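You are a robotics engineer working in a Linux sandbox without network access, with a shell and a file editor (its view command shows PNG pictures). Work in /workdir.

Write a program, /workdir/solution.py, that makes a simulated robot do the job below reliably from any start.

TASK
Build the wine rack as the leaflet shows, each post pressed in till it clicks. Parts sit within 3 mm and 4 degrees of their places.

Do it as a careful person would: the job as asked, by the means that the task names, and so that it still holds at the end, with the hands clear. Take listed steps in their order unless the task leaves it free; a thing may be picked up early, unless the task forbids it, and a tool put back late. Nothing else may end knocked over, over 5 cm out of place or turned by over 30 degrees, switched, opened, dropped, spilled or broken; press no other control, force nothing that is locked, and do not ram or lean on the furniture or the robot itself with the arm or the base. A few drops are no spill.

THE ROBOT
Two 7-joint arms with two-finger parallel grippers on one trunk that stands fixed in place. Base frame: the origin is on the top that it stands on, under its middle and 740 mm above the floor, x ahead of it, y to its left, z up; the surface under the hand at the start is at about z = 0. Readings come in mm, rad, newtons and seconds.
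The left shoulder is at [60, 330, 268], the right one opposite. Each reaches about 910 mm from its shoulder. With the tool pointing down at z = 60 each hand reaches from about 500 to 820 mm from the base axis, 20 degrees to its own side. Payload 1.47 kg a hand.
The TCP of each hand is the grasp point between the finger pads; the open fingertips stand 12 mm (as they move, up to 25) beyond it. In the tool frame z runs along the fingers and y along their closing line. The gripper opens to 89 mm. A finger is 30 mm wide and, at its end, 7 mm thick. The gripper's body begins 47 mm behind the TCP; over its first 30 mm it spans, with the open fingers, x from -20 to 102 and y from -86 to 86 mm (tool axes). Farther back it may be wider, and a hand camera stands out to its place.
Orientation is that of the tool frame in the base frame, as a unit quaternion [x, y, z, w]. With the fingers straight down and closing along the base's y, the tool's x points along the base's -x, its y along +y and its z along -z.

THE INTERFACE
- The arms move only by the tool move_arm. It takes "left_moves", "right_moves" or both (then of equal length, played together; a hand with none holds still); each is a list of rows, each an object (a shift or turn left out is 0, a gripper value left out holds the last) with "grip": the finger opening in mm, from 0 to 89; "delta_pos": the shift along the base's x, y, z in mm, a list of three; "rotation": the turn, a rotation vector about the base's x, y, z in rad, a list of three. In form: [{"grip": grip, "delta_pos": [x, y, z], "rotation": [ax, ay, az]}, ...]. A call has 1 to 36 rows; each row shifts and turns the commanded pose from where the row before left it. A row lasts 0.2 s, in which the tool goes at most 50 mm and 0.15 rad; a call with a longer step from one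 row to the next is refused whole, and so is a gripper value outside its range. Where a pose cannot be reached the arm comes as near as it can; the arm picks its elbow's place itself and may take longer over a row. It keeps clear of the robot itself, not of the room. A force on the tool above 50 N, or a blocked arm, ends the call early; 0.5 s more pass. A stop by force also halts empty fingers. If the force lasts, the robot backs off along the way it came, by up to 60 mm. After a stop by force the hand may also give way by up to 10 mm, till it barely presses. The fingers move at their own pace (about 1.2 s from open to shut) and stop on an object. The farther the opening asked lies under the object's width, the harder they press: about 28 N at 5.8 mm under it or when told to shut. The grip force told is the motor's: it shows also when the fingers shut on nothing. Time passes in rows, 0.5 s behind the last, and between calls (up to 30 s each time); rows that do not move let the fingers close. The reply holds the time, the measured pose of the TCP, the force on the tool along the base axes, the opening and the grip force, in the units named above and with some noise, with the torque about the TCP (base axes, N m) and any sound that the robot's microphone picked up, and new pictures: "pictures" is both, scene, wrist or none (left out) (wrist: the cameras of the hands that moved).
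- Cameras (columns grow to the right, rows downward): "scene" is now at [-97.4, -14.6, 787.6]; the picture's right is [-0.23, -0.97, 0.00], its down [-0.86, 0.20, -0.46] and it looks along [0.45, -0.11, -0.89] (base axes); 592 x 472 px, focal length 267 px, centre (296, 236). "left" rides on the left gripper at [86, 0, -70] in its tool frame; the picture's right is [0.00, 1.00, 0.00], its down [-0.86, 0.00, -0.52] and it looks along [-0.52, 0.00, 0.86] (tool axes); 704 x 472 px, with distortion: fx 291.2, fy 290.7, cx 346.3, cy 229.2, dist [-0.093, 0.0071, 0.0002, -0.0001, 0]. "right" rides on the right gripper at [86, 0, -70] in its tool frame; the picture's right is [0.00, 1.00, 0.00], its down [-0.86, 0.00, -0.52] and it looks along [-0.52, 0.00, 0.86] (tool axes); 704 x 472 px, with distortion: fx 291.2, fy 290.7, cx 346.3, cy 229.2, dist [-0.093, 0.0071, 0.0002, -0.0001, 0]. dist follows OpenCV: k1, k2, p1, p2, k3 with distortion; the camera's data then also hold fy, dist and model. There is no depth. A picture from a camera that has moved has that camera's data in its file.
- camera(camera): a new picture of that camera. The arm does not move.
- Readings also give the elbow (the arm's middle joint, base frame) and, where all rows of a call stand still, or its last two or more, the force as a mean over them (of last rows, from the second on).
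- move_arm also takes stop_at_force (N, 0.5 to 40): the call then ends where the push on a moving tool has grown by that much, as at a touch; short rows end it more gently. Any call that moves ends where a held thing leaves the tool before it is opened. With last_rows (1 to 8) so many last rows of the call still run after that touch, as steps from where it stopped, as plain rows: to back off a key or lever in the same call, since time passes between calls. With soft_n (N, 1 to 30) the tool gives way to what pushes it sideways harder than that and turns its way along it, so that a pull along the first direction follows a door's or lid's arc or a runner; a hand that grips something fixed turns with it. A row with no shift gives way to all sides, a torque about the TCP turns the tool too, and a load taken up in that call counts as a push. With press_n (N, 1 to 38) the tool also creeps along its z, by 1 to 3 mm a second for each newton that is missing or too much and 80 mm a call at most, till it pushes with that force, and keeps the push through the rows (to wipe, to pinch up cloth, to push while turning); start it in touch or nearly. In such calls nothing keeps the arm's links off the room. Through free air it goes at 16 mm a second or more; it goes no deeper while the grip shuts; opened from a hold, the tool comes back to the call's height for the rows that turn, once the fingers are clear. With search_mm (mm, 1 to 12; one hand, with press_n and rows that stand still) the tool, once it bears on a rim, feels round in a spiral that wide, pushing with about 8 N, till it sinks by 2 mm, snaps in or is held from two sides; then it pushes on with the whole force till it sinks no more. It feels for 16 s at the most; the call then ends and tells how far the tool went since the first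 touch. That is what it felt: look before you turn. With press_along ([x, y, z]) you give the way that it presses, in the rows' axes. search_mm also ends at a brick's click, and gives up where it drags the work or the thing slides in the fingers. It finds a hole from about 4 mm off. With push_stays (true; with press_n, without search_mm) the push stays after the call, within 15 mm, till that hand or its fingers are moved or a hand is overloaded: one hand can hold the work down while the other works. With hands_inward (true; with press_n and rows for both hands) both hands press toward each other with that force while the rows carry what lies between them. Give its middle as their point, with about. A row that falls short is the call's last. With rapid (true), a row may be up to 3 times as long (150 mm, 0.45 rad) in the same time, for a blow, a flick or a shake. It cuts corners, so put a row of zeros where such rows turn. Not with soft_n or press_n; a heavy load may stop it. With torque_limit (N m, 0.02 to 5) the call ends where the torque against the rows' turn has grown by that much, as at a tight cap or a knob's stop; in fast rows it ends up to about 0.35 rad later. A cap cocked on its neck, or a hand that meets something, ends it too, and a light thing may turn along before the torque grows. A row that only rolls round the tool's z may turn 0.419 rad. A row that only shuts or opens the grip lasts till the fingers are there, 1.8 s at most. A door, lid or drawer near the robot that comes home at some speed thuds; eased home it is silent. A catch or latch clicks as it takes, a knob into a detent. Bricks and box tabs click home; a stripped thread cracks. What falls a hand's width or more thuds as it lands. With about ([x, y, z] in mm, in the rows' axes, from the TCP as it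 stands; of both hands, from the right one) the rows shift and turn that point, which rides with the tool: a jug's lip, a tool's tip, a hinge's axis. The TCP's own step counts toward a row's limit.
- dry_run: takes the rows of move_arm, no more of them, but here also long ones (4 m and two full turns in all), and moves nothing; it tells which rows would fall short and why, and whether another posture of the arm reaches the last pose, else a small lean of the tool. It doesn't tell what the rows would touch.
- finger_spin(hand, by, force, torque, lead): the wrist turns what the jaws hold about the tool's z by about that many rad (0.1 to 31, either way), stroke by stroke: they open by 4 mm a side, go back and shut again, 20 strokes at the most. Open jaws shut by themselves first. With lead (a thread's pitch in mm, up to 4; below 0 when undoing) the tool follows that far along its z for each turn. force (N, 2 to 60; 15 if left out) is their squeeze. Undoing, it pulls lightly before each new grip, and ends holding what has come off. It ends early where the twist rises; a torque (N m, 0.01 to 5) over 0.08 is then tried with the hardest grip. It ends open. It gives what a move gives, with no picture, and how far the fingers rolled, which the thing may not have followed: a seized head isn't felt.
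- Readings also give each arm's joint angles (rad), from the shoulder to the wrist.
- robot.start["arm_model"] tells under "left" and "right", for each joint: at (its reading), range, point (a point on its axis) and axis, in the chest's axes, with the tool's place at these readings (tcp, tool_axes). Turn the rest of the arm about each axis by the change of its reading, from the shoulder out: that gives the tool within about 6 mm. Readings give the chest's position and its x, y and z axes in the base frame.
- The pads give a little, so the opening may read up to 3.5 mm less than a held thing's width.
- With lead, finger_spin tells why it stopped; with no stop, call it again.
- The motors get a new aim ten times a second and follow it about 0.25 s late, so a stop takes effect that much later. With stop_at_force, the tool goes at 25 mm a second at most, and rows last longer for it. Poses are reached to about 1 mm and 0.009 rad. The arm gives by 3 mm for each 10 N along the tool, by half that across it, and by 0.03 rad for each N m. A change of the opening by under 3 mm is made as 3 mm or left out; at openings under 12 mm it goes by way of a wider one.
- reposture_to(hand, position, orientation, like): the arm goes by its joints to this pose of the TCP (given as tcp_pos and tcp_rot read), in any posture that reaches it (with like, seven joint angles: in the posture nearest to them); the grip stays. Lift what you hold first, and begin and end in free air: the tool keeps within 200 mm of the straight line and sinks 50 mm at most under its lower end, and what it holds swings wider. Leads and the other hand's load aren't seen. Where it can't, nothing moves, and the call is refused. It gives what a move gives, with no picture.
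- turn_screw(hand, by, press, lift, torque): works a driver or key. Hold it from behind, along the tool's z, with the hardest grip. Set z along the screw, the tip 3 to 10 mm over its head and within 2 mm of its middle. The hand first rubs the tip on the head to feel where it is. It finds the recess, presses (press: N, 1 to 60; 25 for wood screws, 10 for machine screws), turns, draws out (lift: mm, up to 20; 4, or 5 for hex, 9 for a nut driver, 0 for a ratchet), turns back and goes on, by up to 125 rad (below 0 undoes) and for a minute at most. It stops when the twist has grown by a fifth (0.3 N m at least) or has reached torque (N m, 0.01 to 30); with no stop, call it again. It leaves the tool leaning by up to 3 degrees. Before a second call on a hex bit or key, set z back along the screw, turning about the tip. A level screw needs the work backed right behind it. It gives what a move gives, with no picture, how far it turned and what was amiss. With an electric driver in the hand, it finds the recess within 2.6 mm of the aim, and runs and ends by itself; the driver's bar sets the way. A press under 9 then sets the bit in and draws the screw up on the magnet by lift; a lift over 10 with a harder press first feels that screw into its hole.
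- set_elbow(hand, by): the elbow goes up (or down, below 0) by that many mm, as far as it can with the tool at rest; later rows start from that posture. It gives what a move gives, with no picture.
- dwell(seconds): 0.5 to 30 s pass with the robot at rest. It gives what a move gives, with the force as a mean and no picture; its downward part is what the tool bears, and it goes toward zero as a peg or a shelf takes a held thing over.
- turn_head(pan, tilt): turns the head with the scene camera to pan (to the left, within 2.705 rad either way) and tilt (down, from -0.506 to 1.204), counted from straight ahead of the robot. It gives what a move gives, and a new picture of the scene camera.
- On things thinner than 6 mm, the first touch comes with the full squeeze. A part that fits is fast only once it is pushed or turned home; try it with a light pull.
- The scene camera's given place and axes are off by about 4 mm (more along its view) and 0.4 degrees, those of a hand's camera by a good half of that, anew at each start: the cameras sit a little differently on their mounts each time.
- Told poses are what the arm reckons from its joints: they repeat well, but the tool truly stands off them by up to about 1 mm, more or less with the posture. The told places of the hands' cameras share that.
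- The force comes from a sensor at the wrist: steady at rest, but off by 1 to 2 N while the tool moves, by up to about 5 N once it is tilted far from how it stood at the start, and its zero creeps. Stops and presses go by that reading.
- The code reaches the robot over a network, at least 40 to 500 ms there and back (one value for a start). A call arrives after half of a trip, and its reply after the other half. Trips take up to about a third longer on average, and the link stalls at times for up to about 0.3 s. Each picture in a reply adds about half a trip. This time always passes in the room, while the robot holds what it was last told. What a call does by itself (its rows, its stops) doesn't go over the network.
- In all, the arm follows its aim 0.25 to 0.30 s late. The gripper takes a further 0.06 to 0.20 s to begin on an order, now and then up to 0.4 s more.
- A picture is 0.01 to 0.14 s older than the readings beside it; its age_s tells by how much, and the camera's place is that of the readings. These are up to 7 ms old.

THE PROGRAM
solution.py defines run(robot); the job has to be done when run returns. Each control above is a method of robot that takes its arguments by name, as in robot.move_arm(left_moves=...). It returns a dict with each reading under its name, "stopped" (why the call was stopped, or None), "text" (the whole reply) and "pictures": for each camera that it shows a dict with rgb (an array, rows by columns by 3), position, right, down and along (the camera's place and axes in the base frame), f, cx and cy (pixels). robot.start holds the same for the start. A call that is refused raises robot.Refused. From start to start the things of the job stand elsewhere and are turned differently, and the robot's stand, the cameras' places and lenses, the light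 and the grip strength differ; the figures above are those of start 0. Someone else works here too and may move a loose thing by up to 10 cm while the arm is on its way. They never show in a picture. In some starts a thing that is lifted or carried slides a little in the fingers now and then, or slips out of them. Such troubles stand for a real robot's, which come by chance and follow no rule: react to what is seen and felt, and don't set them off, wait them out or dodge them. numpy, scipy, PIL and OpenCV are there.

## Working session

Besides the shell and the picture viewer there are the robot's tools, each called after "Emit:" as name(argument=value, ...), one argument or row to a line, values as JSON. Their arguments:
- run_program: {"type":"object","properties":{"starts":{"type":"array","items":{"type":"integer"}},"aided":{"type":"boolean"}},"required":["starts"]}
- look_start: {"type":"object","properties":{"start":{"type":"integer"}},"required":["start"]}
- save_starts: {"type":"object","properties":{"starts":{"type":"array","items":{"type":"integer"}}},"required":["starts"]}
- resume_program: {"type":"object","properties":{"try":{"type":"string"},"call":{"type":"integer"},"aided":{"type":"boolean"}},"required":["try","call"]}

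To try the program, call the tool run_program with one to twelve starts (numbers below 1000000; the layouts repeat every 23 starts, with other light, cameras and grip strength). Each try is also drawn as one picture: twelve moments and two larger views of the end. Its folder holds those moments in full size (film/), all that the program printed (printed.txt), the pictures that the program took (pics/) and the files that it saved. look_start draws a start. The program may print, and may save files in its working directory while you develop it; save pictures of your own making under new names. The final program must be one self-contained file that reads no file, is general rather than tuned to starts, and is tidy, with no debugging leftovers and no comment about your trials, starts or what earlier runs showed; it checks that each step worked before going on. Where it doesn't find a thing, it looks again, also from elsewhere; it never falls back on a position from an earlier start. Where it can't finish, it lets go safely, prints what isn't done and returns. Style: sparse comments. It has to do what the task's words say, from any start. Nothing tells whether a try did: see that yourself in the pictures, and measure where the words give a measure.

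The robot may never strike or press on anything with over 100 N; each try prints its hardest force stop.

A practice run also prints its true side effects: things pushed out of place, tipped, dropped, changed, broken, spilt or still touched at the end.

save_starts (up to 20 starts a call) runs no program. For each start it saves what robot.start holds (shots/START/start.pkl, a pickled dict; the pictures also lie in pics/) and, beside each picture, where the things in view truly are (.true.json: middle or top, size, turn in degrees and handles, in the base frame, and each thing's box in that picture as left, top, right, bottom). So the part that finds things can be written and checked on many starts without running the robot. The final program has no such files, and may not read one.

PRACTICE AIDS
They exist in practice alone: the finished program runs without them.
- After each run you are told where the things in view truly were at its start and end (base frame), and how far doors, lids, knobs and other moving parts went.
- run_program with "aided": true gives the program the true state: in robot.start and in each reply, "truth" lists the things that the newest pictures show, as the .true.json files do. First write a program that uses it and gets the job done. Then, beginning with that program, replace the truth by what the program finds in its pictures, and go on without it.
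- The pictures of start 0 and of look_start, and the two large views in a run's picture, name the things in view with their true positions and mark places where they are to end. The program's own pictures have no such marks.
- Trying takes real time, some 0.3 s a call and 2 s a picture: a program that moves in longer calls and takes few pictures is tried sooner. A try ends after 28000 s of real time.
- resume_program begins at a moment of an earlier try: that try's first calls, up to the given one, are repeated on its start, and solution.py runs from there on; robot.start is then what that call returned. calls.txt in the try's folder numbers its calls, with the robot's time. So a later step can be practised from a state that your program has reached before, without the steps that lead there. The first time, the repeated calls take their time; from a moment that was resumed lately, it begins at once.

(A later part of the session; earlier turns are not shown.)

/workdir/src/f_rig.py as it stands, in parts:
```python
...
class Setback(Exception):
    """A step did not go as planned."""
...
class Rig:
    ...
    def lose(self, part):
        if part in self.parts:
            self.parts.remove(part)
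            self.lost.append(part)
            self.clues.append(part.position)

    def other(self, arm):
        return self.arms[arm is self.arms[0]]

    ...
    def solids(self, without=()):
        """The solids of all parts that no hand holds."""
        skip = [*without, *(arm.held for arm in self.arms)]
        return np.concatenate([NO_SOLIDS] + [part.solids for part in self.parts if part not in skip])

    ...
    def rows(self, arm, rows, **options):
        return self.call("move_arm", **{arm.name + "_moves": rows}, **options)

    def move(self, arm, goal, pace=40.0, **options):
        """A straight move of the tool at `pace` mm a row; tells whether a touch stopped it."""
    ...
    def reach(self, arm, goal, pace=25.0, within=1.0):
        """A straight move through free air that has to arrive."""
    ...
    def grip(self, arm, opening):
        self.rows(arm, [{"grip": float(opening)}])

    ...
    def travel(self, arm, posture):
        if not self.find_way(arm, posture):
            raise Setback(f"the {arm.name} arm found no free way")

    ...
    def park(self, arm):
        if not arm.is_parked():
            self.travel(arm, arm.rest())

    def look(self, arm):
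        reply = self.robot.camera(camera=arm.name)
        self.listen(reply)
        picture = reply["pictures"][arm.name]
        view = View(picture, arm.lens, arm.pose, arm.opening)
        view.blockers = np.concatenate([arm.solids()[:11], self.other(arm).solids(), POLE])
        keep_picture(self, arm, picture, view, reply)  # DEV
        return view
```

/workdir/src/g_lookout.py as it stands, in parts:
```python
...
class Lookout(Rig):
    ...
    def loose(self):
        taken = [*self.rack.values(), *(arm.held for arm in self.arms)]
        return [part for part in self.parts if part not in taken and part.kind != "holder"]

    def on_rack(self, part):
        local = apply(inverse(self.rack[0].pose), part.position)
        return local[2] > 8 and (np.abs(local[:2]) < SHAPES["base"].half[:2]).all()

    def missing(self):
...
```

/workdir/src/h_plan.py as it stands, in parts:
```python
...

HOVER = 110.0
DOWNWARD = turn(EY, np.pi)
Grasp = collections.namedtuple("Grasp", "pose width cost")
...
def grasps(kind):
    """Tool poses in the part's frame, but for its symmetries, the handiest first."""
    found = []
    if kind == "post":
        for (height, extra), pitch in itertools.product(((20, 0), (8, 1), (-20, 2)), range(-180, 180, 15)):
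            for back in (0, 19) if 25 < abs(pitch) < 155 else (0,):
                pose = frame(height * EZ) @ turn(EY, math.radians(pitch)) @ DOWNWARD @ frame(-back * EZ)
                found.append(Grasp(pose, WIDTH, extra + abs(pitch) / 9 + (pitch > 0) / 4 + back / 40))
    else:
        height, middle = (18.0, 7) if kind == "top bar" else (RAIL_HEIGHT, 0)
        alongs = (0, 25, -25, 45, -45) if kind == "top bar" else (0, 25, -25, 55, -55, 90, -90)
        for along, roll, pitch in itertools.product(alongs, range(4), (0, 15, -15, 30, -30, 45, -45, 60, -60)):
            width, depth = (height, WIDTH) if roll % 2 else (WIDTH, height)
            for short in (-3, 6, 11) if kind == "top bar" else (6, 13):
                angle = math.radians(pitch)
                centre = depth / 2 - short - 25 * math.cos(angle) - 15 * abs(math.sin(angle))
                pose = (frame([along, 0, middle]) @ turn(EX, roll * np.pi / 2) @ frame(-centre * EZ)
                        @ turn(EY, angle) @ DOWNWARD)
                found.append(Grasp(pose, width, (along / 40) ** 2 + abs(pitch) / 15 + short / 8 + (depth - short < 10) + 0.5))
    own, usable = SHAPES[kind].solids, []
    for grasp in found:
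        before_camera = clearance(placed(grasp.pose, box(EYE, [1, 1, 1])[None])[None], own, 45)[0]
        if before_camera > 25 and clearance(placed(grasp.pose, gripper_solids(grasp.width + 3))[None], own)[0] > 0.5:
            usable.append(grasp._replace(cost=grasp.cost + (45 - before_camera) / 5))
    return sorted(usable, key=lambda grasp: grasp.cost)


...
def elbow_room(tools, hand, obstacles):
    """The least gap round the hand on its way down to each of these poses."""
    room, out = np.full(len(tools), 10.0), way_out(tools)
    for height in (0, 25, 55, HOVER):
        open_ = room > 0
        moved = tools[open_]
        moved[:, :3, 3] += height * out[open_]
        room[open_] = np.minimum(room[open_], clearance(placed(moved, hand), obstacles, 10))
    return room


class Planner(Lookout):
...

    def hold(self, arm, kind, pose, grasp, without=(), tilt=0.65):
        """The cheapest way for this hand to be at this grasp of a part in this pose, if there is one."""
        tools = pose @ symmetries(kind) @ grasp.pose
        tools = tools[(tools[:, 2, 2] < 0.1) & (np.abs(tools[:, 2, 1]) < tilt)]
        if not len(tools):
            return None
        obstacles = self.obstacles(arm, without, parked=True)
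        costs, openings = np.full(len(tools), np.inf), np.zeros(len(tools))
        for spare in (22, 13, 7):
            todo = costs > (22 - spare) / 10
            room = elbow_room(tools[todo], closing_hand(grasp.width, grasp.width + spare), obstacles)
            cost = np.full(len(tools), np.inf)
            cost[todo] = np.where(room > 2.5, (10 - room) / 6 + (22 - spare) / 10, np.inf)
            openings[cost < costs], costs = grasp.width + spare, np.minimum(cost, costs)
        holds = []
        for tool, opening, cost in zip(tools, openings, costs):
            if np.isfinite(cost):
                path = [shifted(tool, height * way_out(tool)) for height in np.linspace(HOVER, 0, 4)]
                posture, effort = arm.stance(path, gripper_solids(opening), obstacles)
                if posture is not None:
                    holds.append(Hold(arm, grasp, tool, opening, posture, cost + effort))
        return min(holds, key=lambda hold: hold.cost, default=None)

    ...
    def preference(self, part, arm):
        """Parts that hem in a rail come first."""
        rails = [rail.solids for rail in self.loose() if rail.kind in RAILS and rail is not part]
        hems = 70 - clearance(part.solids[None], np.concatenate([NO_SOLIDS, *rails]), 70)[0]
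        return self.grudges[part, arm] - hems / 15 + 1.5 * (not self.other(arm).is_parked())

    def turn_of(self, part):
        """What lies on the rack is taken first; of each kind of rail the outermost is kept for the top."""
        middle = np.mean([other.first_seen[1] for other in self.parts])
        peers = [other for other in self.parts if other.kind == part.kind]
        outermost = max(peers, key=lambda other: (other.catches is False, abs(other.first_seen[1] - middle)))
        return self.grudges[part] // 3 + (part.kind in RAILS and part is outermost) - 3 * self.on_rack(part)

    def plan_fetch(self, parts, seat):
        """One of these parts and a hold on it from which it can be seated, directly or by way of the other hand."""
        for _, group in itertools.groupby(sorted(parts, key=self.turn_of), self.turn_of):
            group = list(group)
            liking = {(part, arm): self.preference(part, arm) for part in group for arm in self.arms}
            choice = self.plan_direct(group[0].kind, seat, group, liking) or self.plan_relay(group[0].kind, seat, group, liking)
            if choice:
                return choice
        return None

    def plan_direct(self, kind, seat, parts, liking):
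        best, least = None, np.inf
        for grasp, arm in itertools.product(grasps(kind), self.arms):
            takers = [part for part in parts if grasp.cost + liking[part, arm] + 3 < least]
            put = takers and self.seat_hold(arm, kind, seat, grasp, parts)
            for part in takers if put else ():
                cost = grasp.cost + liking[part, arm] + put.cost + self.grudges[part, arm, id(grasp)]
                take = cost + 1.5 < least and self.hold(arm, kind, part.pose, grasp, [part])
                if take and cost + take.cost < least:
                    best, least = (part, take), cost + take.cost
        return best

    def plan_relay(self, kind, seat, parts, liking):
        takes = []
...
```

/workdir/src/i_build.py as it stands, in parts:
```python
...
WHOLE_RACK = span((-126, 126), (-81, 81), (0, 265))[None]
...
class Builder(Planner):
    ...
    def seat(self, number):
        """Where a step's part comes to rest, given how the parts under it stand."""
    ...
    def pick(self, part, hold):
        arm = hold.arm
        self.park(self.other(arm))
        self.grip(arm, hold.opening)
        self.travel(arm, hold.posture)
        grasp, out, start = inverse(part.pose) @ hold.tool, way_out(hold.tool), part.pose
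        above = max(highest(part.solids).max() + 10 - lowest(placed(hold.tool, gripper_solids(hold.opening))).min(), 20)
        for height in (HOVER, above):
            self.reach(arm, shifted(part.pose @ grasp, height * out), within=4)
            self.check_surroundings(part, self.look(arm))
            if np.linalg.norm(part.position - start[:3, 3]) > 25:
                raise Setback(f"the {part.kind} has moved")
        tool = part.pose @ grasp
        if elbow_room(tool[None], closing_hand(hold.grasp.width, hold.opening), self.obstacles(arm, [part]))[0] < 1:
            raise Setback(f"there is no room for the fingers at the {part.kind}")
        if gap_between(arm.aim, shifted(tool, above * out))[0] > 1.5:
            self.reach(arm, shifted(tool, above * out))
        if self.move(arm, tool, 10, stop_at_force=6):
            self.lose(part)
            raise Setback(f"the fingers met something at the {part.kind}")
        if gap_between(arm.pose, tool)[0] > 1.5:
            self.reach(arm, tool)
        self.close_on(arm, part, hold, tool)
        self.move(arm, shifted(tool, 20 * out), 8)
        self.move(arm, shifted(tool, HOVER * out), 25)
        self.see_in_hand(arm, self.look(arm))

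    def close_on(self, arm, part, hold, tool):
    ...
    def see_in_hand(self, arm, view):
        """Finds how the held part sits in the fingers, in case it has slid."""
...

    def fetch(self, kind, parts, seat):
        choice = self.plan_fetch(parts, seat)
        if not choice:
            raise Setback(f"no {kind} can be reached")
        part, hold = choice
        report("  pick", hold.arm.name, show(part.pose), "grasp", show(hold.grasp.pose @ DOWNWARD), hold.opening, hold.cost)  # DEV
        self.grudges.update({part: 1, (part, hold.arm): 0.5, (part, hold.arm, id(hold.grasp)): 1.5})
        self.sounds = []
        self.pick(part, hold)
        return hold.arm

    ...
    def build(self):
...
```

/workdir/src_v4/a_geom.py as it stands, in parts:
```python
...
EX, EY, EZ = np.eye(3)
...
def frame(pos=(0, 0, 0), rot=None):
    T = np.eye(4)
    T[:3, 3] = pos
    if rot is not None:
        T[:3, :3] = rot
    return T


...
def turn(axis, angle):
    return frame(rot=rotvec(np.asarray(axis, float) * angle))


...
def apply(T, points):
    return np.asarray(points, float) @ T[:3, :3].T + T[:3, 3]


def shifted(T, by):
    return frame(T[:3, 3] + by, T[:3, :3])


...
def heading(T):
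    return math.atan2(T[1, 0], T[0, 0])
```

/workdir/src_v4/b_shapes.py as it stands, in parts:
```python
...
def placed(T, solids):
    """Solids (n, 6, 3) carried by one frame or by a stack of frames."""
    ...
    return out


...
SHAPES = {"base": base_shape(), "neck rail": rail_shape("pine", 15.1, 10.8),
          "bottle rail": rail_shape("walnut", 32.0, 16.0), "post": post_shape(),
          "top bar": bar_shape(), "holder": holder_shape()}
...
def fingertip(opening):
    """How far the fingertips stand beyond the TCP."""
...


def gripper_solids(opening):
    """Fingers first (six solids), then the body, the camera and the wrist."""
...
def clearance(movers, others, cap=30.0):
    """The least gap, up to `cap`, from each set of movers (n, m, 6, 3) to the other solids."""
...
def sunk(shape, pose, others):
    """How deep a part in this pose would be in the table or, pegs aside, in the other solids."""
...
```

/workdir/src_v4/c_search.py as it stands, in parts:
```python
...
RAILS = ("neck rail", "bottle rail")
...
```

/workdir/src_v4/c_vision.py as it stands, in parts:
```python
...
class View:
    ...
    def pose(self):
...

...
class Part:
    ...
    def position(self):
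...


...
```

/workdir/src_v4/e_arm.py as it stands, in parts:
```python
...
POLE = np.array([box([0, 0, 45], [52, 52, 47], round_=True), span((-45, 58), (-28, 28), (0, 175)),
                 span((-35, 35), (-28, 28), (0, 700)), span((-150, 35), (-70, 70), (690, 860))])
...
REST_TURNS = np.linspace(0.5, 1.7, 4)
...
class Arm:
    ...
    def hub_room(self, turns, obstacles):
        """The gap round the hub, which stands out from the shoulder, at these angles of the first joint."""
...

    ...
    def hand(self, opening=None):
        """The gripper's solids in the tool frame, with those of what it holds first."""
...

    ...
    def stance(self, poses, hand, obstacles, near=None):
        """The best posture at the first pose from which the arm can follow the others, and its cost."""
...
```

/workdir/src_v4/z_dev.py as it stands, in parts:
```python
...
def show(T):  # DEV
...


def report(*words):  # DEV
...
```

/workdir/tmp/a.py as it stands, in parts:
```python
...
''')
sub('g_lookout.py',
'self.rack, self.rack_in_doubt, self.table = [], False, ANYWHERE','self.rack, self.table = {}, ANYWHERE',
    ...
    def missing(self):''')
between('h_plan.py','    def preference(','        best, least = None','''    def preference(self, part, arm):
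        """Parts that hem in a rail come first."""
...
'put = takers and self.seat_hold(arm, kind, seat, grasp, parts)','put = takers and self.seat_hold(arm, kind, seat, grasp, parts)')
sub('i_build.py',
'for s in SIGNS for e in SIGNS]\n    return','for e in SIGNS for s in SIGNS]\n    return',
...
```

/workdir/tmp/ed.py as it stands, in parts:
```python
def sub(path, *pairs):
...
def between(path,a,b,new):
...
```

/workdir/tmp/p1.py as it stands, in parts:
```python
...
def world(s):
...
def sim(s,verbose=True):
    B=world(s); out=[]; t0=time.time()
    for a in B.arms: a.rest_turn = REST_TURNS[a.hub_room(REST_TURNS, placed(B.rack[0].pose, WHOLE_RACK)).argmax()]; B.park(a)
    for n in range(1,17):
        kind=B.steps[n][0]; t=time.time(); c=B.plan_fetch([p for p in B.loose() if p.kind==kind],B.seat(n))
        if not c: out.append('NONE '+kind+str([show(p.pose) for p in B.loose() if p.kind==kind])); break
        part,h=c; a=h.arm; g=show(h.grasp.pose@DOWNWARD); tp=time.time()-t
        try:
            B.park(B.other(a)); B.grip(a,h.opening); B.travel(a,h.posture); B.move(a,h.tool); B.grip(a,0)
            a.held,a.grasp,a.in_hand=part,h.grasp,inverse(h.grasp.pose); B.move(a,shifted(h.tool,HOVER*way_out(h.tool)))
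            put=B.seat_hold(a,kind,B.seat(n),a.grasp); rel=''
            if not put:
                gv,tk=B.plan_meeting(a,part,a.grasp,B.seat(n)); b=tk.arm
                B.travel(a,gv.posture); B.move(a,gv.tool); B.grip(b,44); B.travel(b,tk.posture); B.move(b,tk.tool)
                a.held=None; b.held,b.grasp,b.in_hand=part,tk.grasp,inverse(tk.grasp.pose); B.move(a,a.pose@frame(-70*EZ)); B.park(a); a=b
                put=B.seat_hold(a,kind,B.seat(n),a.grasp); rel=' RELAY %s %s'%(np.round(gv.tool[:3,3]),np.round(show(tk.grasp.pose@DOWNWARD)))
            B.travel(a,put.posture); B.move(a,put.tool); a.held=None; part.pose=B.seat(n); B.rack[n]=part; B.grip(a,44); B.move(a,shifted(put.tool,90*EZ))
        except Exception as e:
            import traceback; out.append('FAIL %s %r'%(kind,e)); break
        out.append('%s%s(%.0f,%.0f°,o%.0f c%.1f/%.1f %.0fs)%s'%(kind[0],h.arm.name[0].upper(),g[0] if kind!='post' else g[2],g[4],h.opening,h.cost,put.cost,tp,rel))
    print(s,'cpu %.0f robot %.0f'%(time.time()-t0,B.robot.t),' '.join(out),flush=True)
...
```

View /workdir/tmp/m.png

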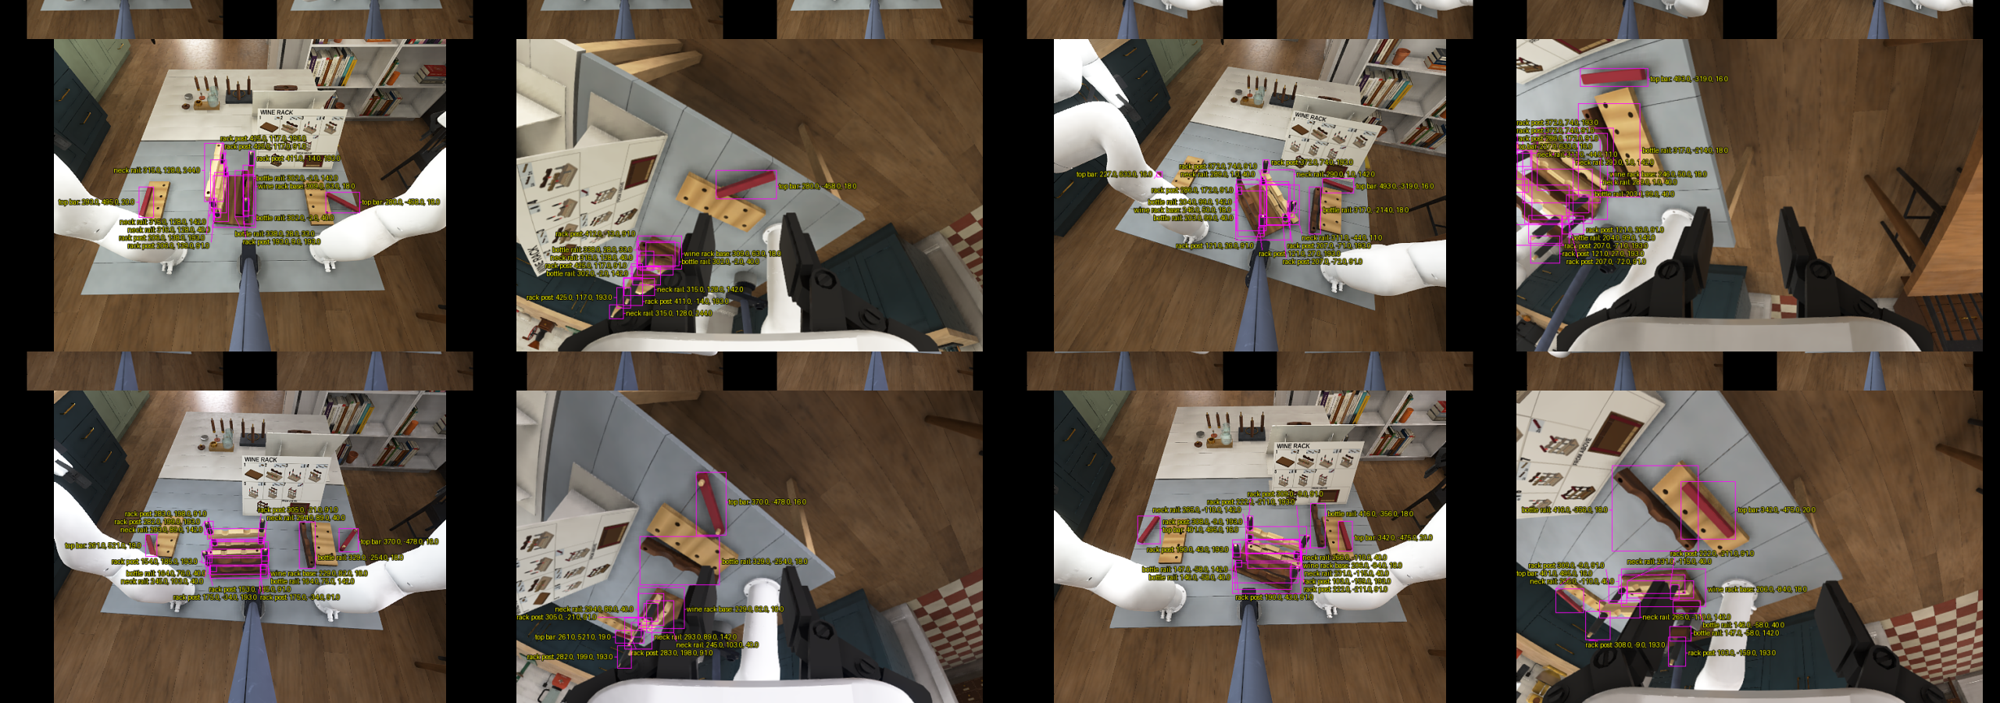

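```bash
cd /workdir; rm -rf src_v5; cp -r src src_v5; cd tmp; cat ed.py; cat > q1.py <<'E'
from p1 import *
for s in range(23):
    B=world(s); W=placed(B.rack[0].pose,WHOLE_RACK)
    c=sorted((round(clearance(p.solids[None],W,200)[0]),p.kind[:4]) for p in B.loose())
    print(s,c[:3],end=' | ')
E
python q1.py; cat p1all.sh
```

```text
def sub(path, *pairs):
    s=open('/workdir/src/'+path).read()
    for a,b in zip(pairs[::2],pairs[1::2]):
        assert s.count(a)==1,(s.count(a),a)
        s=s.replace(a,b)
    open('/workdir/src/'+path,'w').write(s)
def between(path,a,b,new):
    s=open('/workdir/src/'+path).read()
    assert s.count(a)==1,(s.count(a),a)
    i=s.index(a); j=s.index(b,i+1) if b else len(s)
    open('/workdir/src/'+path,'w').write(s[:i]+new+s[j:])
0 [(49, 'bott'), (55, 'neck'), (100, 'bott')] | 1 [(30, 'neck'), (52, 'bott'), (56, 'neck')] | 2 [(41, 'bott'), (99, 'neck'), (121, 'bott')] | 3 [(54, 'neck'), (69, 'bott'), (113, 'neck')] | 4 [(42, 'bott'), (50, 'neck'), (99, 'neck')] | 5 [(34, 'bott'), (128, 'bott'), (137, 'neck')] | 6 [(42, 'neck'), (44, 'neck'), (95, 'bott')] | 7 [(27, 'bott'), (73, 'neck'), (99, 'neck')] | 8 [(36, 'neck'), (65, 'bott'), (68, 'bott')] | 9 [(38, 'neck'), (40, 'bott'), (89, 'neck')] | 10 [(46, 'neck'), (60, 'neck'), (132, 'post')] | 11 [(48, 'neck'), (63, 'bott'), (104, 'neck')] | 12 [(28, 'neck'), (94, 'neck'), (96, 'bott')] | 13 [(54, 'neck'), (57, 'neck'), (73, 'bott')] | 14 [(33, 'bott'), (87, 'neck'), (93, 'neck')] | 15 [(57, 'neck'), (81, 'bott'), (99, 'neck')] | 16 [(38, 'bott'), (39, 'neck'), (95, 'bott')] | 17 [(33, 'neck'), (96, 'top '), (116, 'bott')] | 18 [(70, 'top '), (75, 'bott'), (111, 'neck')] | 19 [(29, 'bott'), (63, 'neck'), (83, 'neck')] | 20 [(51, 'bott'), (85, 'neck'), (90, 'neck')] | 21 [(29, 'neck'),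 (82, 'top '), (96, 'bott')] | 22 [(40, 'bott'), (47, 'bott'), (74, 'neck')] | (timeout 560 python p1.py 0 1 2 3 4 5 6 7 8 9 10 11 > p1a.txt 2>&1 &  timeout 560 python p1.py 12 13 14 15 16 17 18 19 20 21 22 > p1b.txt 2>&1; wait); cat p1a.txt p1b.txt | awk '{n=gsub(/RELAY/,"RELAY"); f=index($0,"FAIL"); g=index($0,"NONE"); printf "%s(cpu %s, t %s, relay %d) %s%s; ", $1,$3,$5,n,(f?substr($0,f,100):""),(g?substr($0,g,200):"")}' | cut -c1-2000
```

```bash
cd /workdir/tmp; cat > e1.py <<'E'
from ed import *
sub('g_lookout.py',
'''    def on_rack(self, part):
        local = apply(inverse(self.rack[0].pose), part.position)
        return local[2] > 8 and (np.abs(local[:2]) < SHAPES["base"].half[:2]).all()
''','''    def off_base(self, points):
        """How far outside the base's outline each point lies."""
        return (np.abs(apply(inverse(self.rack[0].pose), points)[..., :2]) - SHAPES["base"].half[:2]).max(-1)

    def on_rack(self, part):
        return part.position[2] > self.rack[0].position[2] + 8 and self.off_base(part.position) < 0
''')
sub('h_plan.py',
'''        alongs = (0, 25, -25, 45, -45) if kind == "top bar" else (0, 25, -25, 55, -55, 90, -90)
        for along, roll, pitch in itertools.product(alongs, range(4), (0, 15, -15, 30, -30, 45, -45, 60, -60)):
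''','''        alongs = (0, 25, -25, 45, -45) if kind == "top bar" else (0, 25, -25, 55, -55, 90, -90, 110, -110)
        for along, roll, pitch in itertools.product(alongs, range(4), (0, 15, -15, 30, -30, 45, -45, 60, -60)):
            if abs(along) > 100 and pitch * np.sign(along) < 30:
                continue
''',
'''    for height in (0, 25, 55, HOVER):
''','''    for height in (0, 25, 55, *LIFTS):
''',
'''HOVER = 110.0
''','''HOVER, DRAG = 110.0, 90.0
LIFTS = (HOVER, 170, 230)
''',
'''        """What lies on the rack is taken first; of each kind of rail the outermost is kept for the top."""
''','''        """What lies on or by the rack is taken first; of each kind of rail the outermost is kept for the top."""
''',
'''        return self.grudges[part] // 3 + (part.kind in RAILS and part is outermost) - 3 * self.on_rack(part)
''','''        return (self.grudges[part] // 3 + (part.kind in RAILS and part is outermost)
                - self.on_rack(part) - 2 * (self.off_base(part.position) < 45))
''')
between('h_plan.py','    def plan_fetch(','    def plan_direct(','''    def plan_fetch(self, parts, seat):
        """One of these parts and a hold on it from which it can be seated, directly or by way of the other hand."""
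        liking = {(part, arm): self.preference(part, arm) for part in parts for arm in self.arms}
        return self.plan_direct(parts[0].kind, seat, parts, liking) or self.plan_relay(parts[0].kind, seat, parts, liking)

    def plan_drag(self, part):
        """A fingertip hold on top of a part that lies on the table, and a free way to draw it off from the rack."""
        others = np.concatenate([self.solids([part]), self.scenery, POLE])
        ways = [DRAG * turn(EZ, heading(self.rack[0].pose) + k * np.pi / 6)[:3, 0] for k in range(12)]
        ways = [way for way in ways if self.off_base(part.position + way) > self.off_base(part.position) + DRAG / 3
                and (np.abs((part.position + way)[:2] - self.table.mean(0)) < np.ptp(self.table, axis=0) / 2 - 60).all()
                and all(sunk(part.shape, shifted(part.pose, share * way), others) < 3 for share in (0.2, 0.4, 0.7, 1))]
        points, normals = part.shape.skin[:, 0], part.shape.skin[:, 1] @ part.pose[:3, :3].T
        spots = apply(part.pose, sorted(points[normals[:, 2] > 0.9], key=np.linalg.norm)[::2] or np.zeros((0, 3)))
        for way, spot, pitch, arm in itertools.product(sorted(ways, key=lambda way: -self.off_base(part.position + way)),
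                                                       spots, (0.25, -0.25, 0.5, -0.5, 0.8), self.arms):
            corner = Grasp(turn(EY, pitch) @ DOWNWARD @ frame([15 * np.sign(pitch), 0, -fingertip(0)]), 0, 0)
            hold = self.hold(arm, "post", frame(spot), corner, [part], onward=way)
            if hold:
                return hold, way
        return None

''')
sub('h_plan.py',
'''    def hold(self, arm, kind, pose, grasp, without=(), tilt=0.65):
''','''    def hold(self, arm, kind, pose, grasp, without=(), tilt=0.65, onward=None):
''',
'''                posture, effort = arm.stance(path, gripper_solids(opening), obstacles)
''','''                path += [] if onward is None else [shifted(tool, share * onward) for share in (0.3, 0.6, 1)]
                if clearance(placed(np.array(path), gripper_solids(grasp.width)), obstacles).min() < 2.5:
                    continue
                posture, effort = arm.stance(path, gripper_solids(opening), obstacles)
''')
sub('i_build.py',
'''        self.move(arm, shifted(tool, HOVER * out), 25)
        self.see_in_hand(arm, self.look(arm))
''','''        lifted = np.array([shifted(tool, height * out) for height in LIFTS])
        self.move(arm, lifted[clearance(placed(lifted, arm.hand()), self.solids(), 12).argmax()], 25)
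        self.see_in_hand(arm, self.look(arm))

    def drag(self, part, hold, way):
        """Draws a part along the table under the shut fingertips."""
        arm = hold.arm
        self.park(self.other(arm))
        self.travel(arm, hold.posture)
        self.grip(arm, 0)
        self.reach(arm, shifted(hold.tool, 15 * EZ))
        self.lose(part)
        if self.move(arm, shifted(hold.tool, -6 * EZ), 3, stop_at_force=3):
            self.rows(arm, [{"delta_pos": (way / 18).tolist()}] * 18, press_n=5, press_along=[0, 0, -1])
        self.move(arm, shifted(arm.pose, HOVER * EZ), 30)
''')
between('i_build.py','    def fetch(','        part, hold = choice','''    def choose(self, kind, parts, seat):
        """The part to take next and the hold on it. One that the rack hems in is first drawn into the open."""
        for _, group in itertools.groupby(sorted(parts, key=self.turn_of), self.turn_of):
            group = list(group)
            choice = self.plan_fetch(group, seat)
            if choice:
                return choice
            for part in group:
                drag = 0 < self.off_base(part.position) < 120 and self.plan_drag(part)
                if drag:
                    report("  drag", drag[0].arm.name, show(inverse(self.rack[0].pose) @ part.pose), show(inverse(self.rack[0].pose) @ drag[0].tool @ DOWNWARD), drag[1])  # DEV
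                    self.drag(part, *drag)
                    raise Setback(f"the {kind} lay too near the rack")
        raise Setback(f"no {kind} can be reached")

    def fetch(self, kind, parts, seat):
''')
sub('i_build.py','        part, hold = choice\n','        part, hold = self.choose(kind, parts, seat)\n')
sub('i_build.py','''        self.sounds = []
        self.pick''','''        self.sounds = []
        self.pick''')
E
python e1.py; sed -i 's/c=B.plan_fetch(\[p for p in B.loose() if p.kind==kind\],B.seat(n))/c=B.choose(kind,[p for p in B.loose() if p.kind==kind],B.seat(n))/' p1.py; cp p1a.txt p1a_old.txt; cp p1b.txt p1b_old.txt; grep -n "ANYWHERE" ../src/*.py | head -3; sh p1all.sh
```

```text
../src/c_search.py:6:ANYWHERE = np.array([[-3000.0, -3000.0], [3000.0, 3000.0]])
../src/c_search.py:15:    def __init__(self, views, low, high, solids=NO_SOLIDS, table=ANYWHERE):
../src/g_lookout.py:50:        self.rack, self.table = {}, ANYWHERE
0(cpu 20, t 207, relay 1) ; 1(cpu 16, t 221, relay 1) ; 2(cpu 17, t 225, relay 1) ; 3(cpu 15, t 207, relay 1) ; 4(cpu 8, t 188, relay 0) ; 5(cpu 15, t 206, relay 1) ; 6(cpu 8, t 196, relay 0) ; 7(cpu 13, t 220, relay 0) ; 8(cpu 9, t 190, relay 0) ; 9(cpu 18, t 213, relay 1) ; 10(cpu 10, t 195, relay 0) ; 11(cpu 8, t 194, relay 0) ; 12(cpu 17, t 218, relay 1) ; 13(cpu 26, t 231, relay 2) ; 14(cpu 19, t 213, relay 1) ; 15(cpu 11, t 203, relay 0) ; 16(cpu 9, t 193, relay 0) ; 17(cpu 7, t 193, relay 0) ; 18(cpu 9, t 205, relay 0) ; 19(cpu 11, t 192, relay 0) ; 20(cpu 9, t 197, relay 0) ; 21(cpu 8, t 199, relay 0) ; 22(cpu 12, t 198, relay 0) ; 
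```

```bash
cd /workdir/tmp; f(){ sed -E 's/cpu [0-9]+ robot [0-9]+//; s/ [0-9]+s\)/)/g' $1 | sed 's/) /)\n/g'; }; cat p1a_old.txt p1b_old.txt > o.txt; cat p1a.txt p1b.txt > n.txt; f o.txt > o2.txt; f n.txt > n2.txt; diff o2.txt n2.txt | head -30 | cut -c1-200; diff o2.txt n2.txt | wc -l
cat > q2.py <<'E'
from p1 import *
import warnings; warnings.simplefilter('ignore')
def built(s,upto):
    B=world(s); B.table=np.array([[-60.,-800],[730,800]])
    for a in B.arms: a.rest_turn = REST_TURNS[a.hub_room(REST_TURNS, placed(B.rack[0].pose, WHOLE_RACK)).argmax()]; B.park(a)
    for n in range(1,upto):
        kind=B.steps[n][0]; p=min([p for p in B.loose() if p.kind==kind],key=lambda p:B.off_base(p.position)); p.pose=B.seat(n); B.rack[n]=p
    return B
for s in map(int,sys.argv[1:]):
    out=[]
    for name,loc in (('in',[10,28,4+18]),('s+',[-10,106,0]),('s-',[10,-104,0]),('e+',[152,0,0]),('e-',[-152,0,0])):
        B=built(s,13); part=[p for p in B.loose() if p.kind=='neck rail'][0]
        part.pose=B.rack[0].pose@frame(loc)@turn(EZ,np.pi/2*(name[0]=='e')); 
        if clearance(part.solids[None],np.concatenate([B.solids([part,B.rack[0]]),POLE]))[0]<0: out.append(name+':x'); continue
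        t=time.time(); c=B.plan_fetch([part],B.seat(13)); t1=time.time()-t
        if c: g=show(c[1].grasp.pose@DOWNWARD); out.append('%s:pick(%.0f,%.0f°,%.0fs)'%(name,g[0],g[4],t1)); continue
        d=name!='in' and B.plan_drag(part)
        out.append('%s:%s(%.0f+%.0fs)'%(name,'drag' if d else 'NONE',t1,time.time()-t-t1))
    print(s,*out,flush=True)
E
(timeout 500 python q2.py 0 1 2 3 4 5 > q2a.txt 2>&1 & timeout 500 python q2.py 6 7 8 19 22 > q2b.txt 2>&1; wait); cat q2a.txt q2b.txt
```

```text
82,83c82,83
< bL(0,-0°,o44 c2.8/0.4)
< tL(0,-0°,o44 c0.6/0.5)
---
> bL(25,-0°,o44 c2.4/0.4)
> tL(0,-0°,o44 c0.5/0.5)
86c86
< bL(0,-0°,o44 c1.3/1.6)
---
> bL(25,-0°,o44 c1.4/1.2)
92,95c92,95
< bL(55,-0°,o44 c1.3/0.7)
< pL(20,-0°,o44 c2.1/1.3)
< pL(20,-0°,o44 c1.5/0.3)
< pL(20,-0°,o44 c0.5/0.4)
---
> bL(0,-0°,o44 c1.3/0.6)
> pL(20,-0°,o44 c2.0/1.3)
> pL(20,-0°,o44 c0.6/0.3)
> pL(20,-0°,o44 c1.3/0.6)
141c141
< bL(0,-0°,o44 c2.3/0.7)
---
> bL(25,-0°,o35 c3.1/0.9)
176,178c176,178
< pL(8,-0°,o44 c2.5/1.1)
< pL(20,-0°,o44 c1.8/0.5)
< pL(20,-15°,o44 c1.6/0.6)
---
> pL(20,-0°,o44 c1.9/0.6)
56
0 in:NONE(7+0s) s+:drag(7+1s) s-:drag(7+0s) e+:pick(110,30°,5s) e-:pick(-110,-30°,5s)
1 in:NONE(7+0s) s+:NONE(7+2s) s-:drag(7+0s) e+:pick(-110,-30°,6s) e-:pick(110,30°,6s)
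2 in:NONE(7+0s) s+:drag(7+0s) s-:drag(7+1s) e+:pick(-110,-30°,5s) e-:pick(-110,-30°,5s)
3 in:NONE(7+0s) s+:drag(7+0s) s-:drag(8+0s) e+:pick(110,30°,6s) e-:drag(8+1s)
4 in:NONE(7+0s) s+:drag(7+1s) s-:drag(7+1s) e+:pick(-110,-30°,6s) e-:pick(-110,-30°,6s)
5 in:NONE(7+0s) s+:drag(7+0s) s-:drag(7+1s) e+:pick(-110,-30°,5s) e-:pick(-110,-30°,5s)
6 in:NONE(7+0s) s+:drag(6+0s) s-:drag(6+0s) e+:pick(-110,-30°,5s) e-:pick(110,30°,5s)
7 in:NONE(8+0s) s+:NONE(8+0s) s-:drag(8+0s) e+:pick(-110,-30°,6s) e-:pick(-110,-30°,6s)
8 in:NONE(7+0s) s+:drag(7+0s) s-:drag(7+0s) e+:pick(-110,-30°,5s) e-:pick(-110,-30°,5s)
19 in:NONE(7+0s) s+:drag(7+0s) s-:drag(7+0s) e+:pick(-110,-30°,7s) e-:pick(110,30°,6s)
22 in:NONE(7+0s) s+:drag(7+0s) s-:drag(7+1s) e+:x e-:pick(-110,-30°,5s)
```

```bash
cd /workdir/tmp; cat > e2.py <<'E'
from ed import *
sub('h_plan.py',
'''90, -90, 110, -110)''','''90, -90)''',
'''            if abs(along) > 100 and pitch * np.sign(along) < 30:
                continue
''','')
E
python e2.py; cat > q3.py <<'E'
from q2 import *
E
sed -i 's/^for s in map(int,sys.argv\[1:\]):/N=int(sys.argv[1])\nfor s in map(int,sys.argv[2:]):/; s/built(s,13)/built(s,N)/; s/B.seat(13)/B.seat(N)/; s/p.kind==.neck rail.\]\[0\]/p.kind==B.steps[N][0]][0]/' q2.py
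(timeout 500 sh -c 'python q2.py 7 0 1 2 3; python q2.py 8 0 1 2 3' > q2a.txt 2>&1 & timeout 500 sh -c 'python q2.py 14 0 1 2 3 7; python q2.py 15 0 1 2' > q2b.txt 2>&1; wait); cat q2a.txt q2b.txt
```

```text
0 in:pick(25,-0°,1s) s+:drag(6+0s) s-:drag(6+0s) e+:drag(6+0s) e-:drag(6+0s)
1 in:pick(-25,-0°,1s) s+:drag(6+0s) s-:drag(6+0s) e+:drag(6+0s) e-:drag(6+0s)
2 in:pick(25,-0°,1s) s+:drag(6+0s) s-:drag(6+0s) e+:drag(6+0s) e-:NONE(6+0s)
3 in:pick(25,-0°,1s) s+:drag(6+0s) s-:drag(6+0s) e+:drag(6+0s) e-:drag(6+1s)
0 in:pick(25,-0°,1s) s+:drag(6+0s) s-:drag(7+0s) e+:drag(7+0s) e-:drag(6+0s)
1 in:pick(-25,-0°,2s) s+:drag(6+0s) s-:drag(6+0s) e+:drag(6+0s) e-:drag(6+0s)
2 in:pick(-25,-0°,1s) s+:drag(6+0s) s-:drag(6+1s) e+:drag(6+0s) e-:NONE(6+0s)
3 in:pick(25,-0°,1s) s+:drag(6+0s) s-:drag(6+0s) e+:drag(6+0s) e-:drag(6+1s)
0 in:NONE(7+0s) s+:drag(6+1s) s-:drag(6+0s) e+:drag(6+0s) e-:drag(6+0s)
1 in:NONE(7+0s) s+:NONE(7+2s) s-:drag(7+0s) e+:drag(6+0s) e-:drag(6+0s)
2 in:NONE(6+0s) s+:drag(6+0s) s-:drag(6+1s) e+:drag(6+0s) e-:NONE(6+0s)
3 in:NONE(6+0s) s+:drag(6+0s) s-:drag(6+0s) e+:drag(6+0s) e-:drag(6+0s)
7 in:NONE(6+0s) s+:NONE(6+0s) s-:drag(7+0s) e+:drag(6+0s) e-:drag(6+1s)
0 in:NONE(7+0s) s+:NONE(7+6s) s-:drag(7+0s) e+:drag(7+0s) e-:drag(7+0s)
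1 in:NONE(8+0s) s+:NONE(8+3s) s-:drag(8+0s) e+:drag(7+0s) e-:drag(7+0s)
2 in:NONE(8+0s) s+:NONE(8+7s) s-:drag(8+2s) e+:drag(8+0s) e-:NONE(8+0s)
```

```bash
cd /workdir/tmp; cat > e3.py <<'E'
from ed import *
between('h_plan.py','    def plan_drag(','    def plan_direct(','''    def plan_drag(self, part):
        """A fingertip hold on top of a part that lies on the table, and a free way to draw it off from the rack."""
        others, (low, high) = np.concatenate([self.solids([part]), self.scenery, POLE]), self.table
        ways = [DRAG * (self.rack[0].pose @ turn(EZ, k * np.pi / 6))[:3, 0] for k in range(12)]
        ways = [way for way in sorted(ways, key=lambda way: -self.off_base(part.position + way))
                if self.off_base(part.position + way) > self.off_base(part.position) + DRAG / 3
                and (np.abs((part.position + way)[:2] - (low + high) / 2) < (high - low) / 2 - 60).all()
                and all(sunk(part.shape, shifted(part.pose, share * way), others) < 3 for share in (0.2, 0.4, 0.7, 1))]
        tops = sorted((point for point, normal in part.shape.skin if part.pose[2, :3] @ normal > 0.9), key=np.linalg.norm)
        for way, top, pitch, arm in itertools.product(ways, tops[::2], (0.25, -0.25, 0.5, -0.5, 0.8), self.arms):
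            corner = Grasp(turn(EY, pitch) @ DOWNWARD @ frame([15 * np.sign(pitch), 0, -fingertip(0)]), 0, 0)
            hold = self.hold(arm, "post", frame(apply(part.pose, top)), corner, [part], onward=way)
            if hold:
                return hold, way
        return None

''')
E
python e3.py; cat > x_drop.py <<'E'
from i_build import *  # DEV


class Dropper(Builder):
    def __init__(self, robot):
        super().__init__(robot)
        self.dice = np.random.default_rng(int(abs(sum(robot.start["pictures"]["scene"]["position"])) * 1000))
        d = self.dice
        self.todo = {int(d.choice([1, 2, 7, 8, 7, 8, 9, 11])), int(d.choice([13, 14, 13, 14, 15]))}
        report("DROPS", self.todo)

    def put_in(self, hold, number):
        if number in self.todo:
            self.todo.remove(number)
            arm = hold.arm
            self.travel(arm, hold.posture)
            local = self.steps[number][1][:3, 3]
            off = EX * np.sign(local[0]) if arm.held.kind == "top bar" else EY * np.sign(local[1])
            goal = shifted(arm.pose, self.rack[0].pose[:3, :3] @ off * self.dice.uniform(36, 50))
            self.move(arm, goal)
            self.move(arm, shifted(goal, -70 * EZ))
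            report("DROP", number, arm.held.kind, show(inverse(self.rack[0].pose) @ arm.held.pose))
            self.grip(arm, 50)
            self.grip(arm, 0)
        super().put_in(hold, number)


def run(robot):
    Dropper(robot).build()
E
timeout 200 python q2.py 14 0 3; cd ..; ./x.sh tmp/x_drop.py
```

```text
0 in:NONE(6+0s) s+:drag(6+1s) s-:drag(7+0s) e+:drag(6+0s) e-:drag(7+0s)
3 in:NONE(7+0s) s+:drag(6+0s) s-:drag(7+0s) e+:drag(7+0s) e-:drag(7+1s)
```

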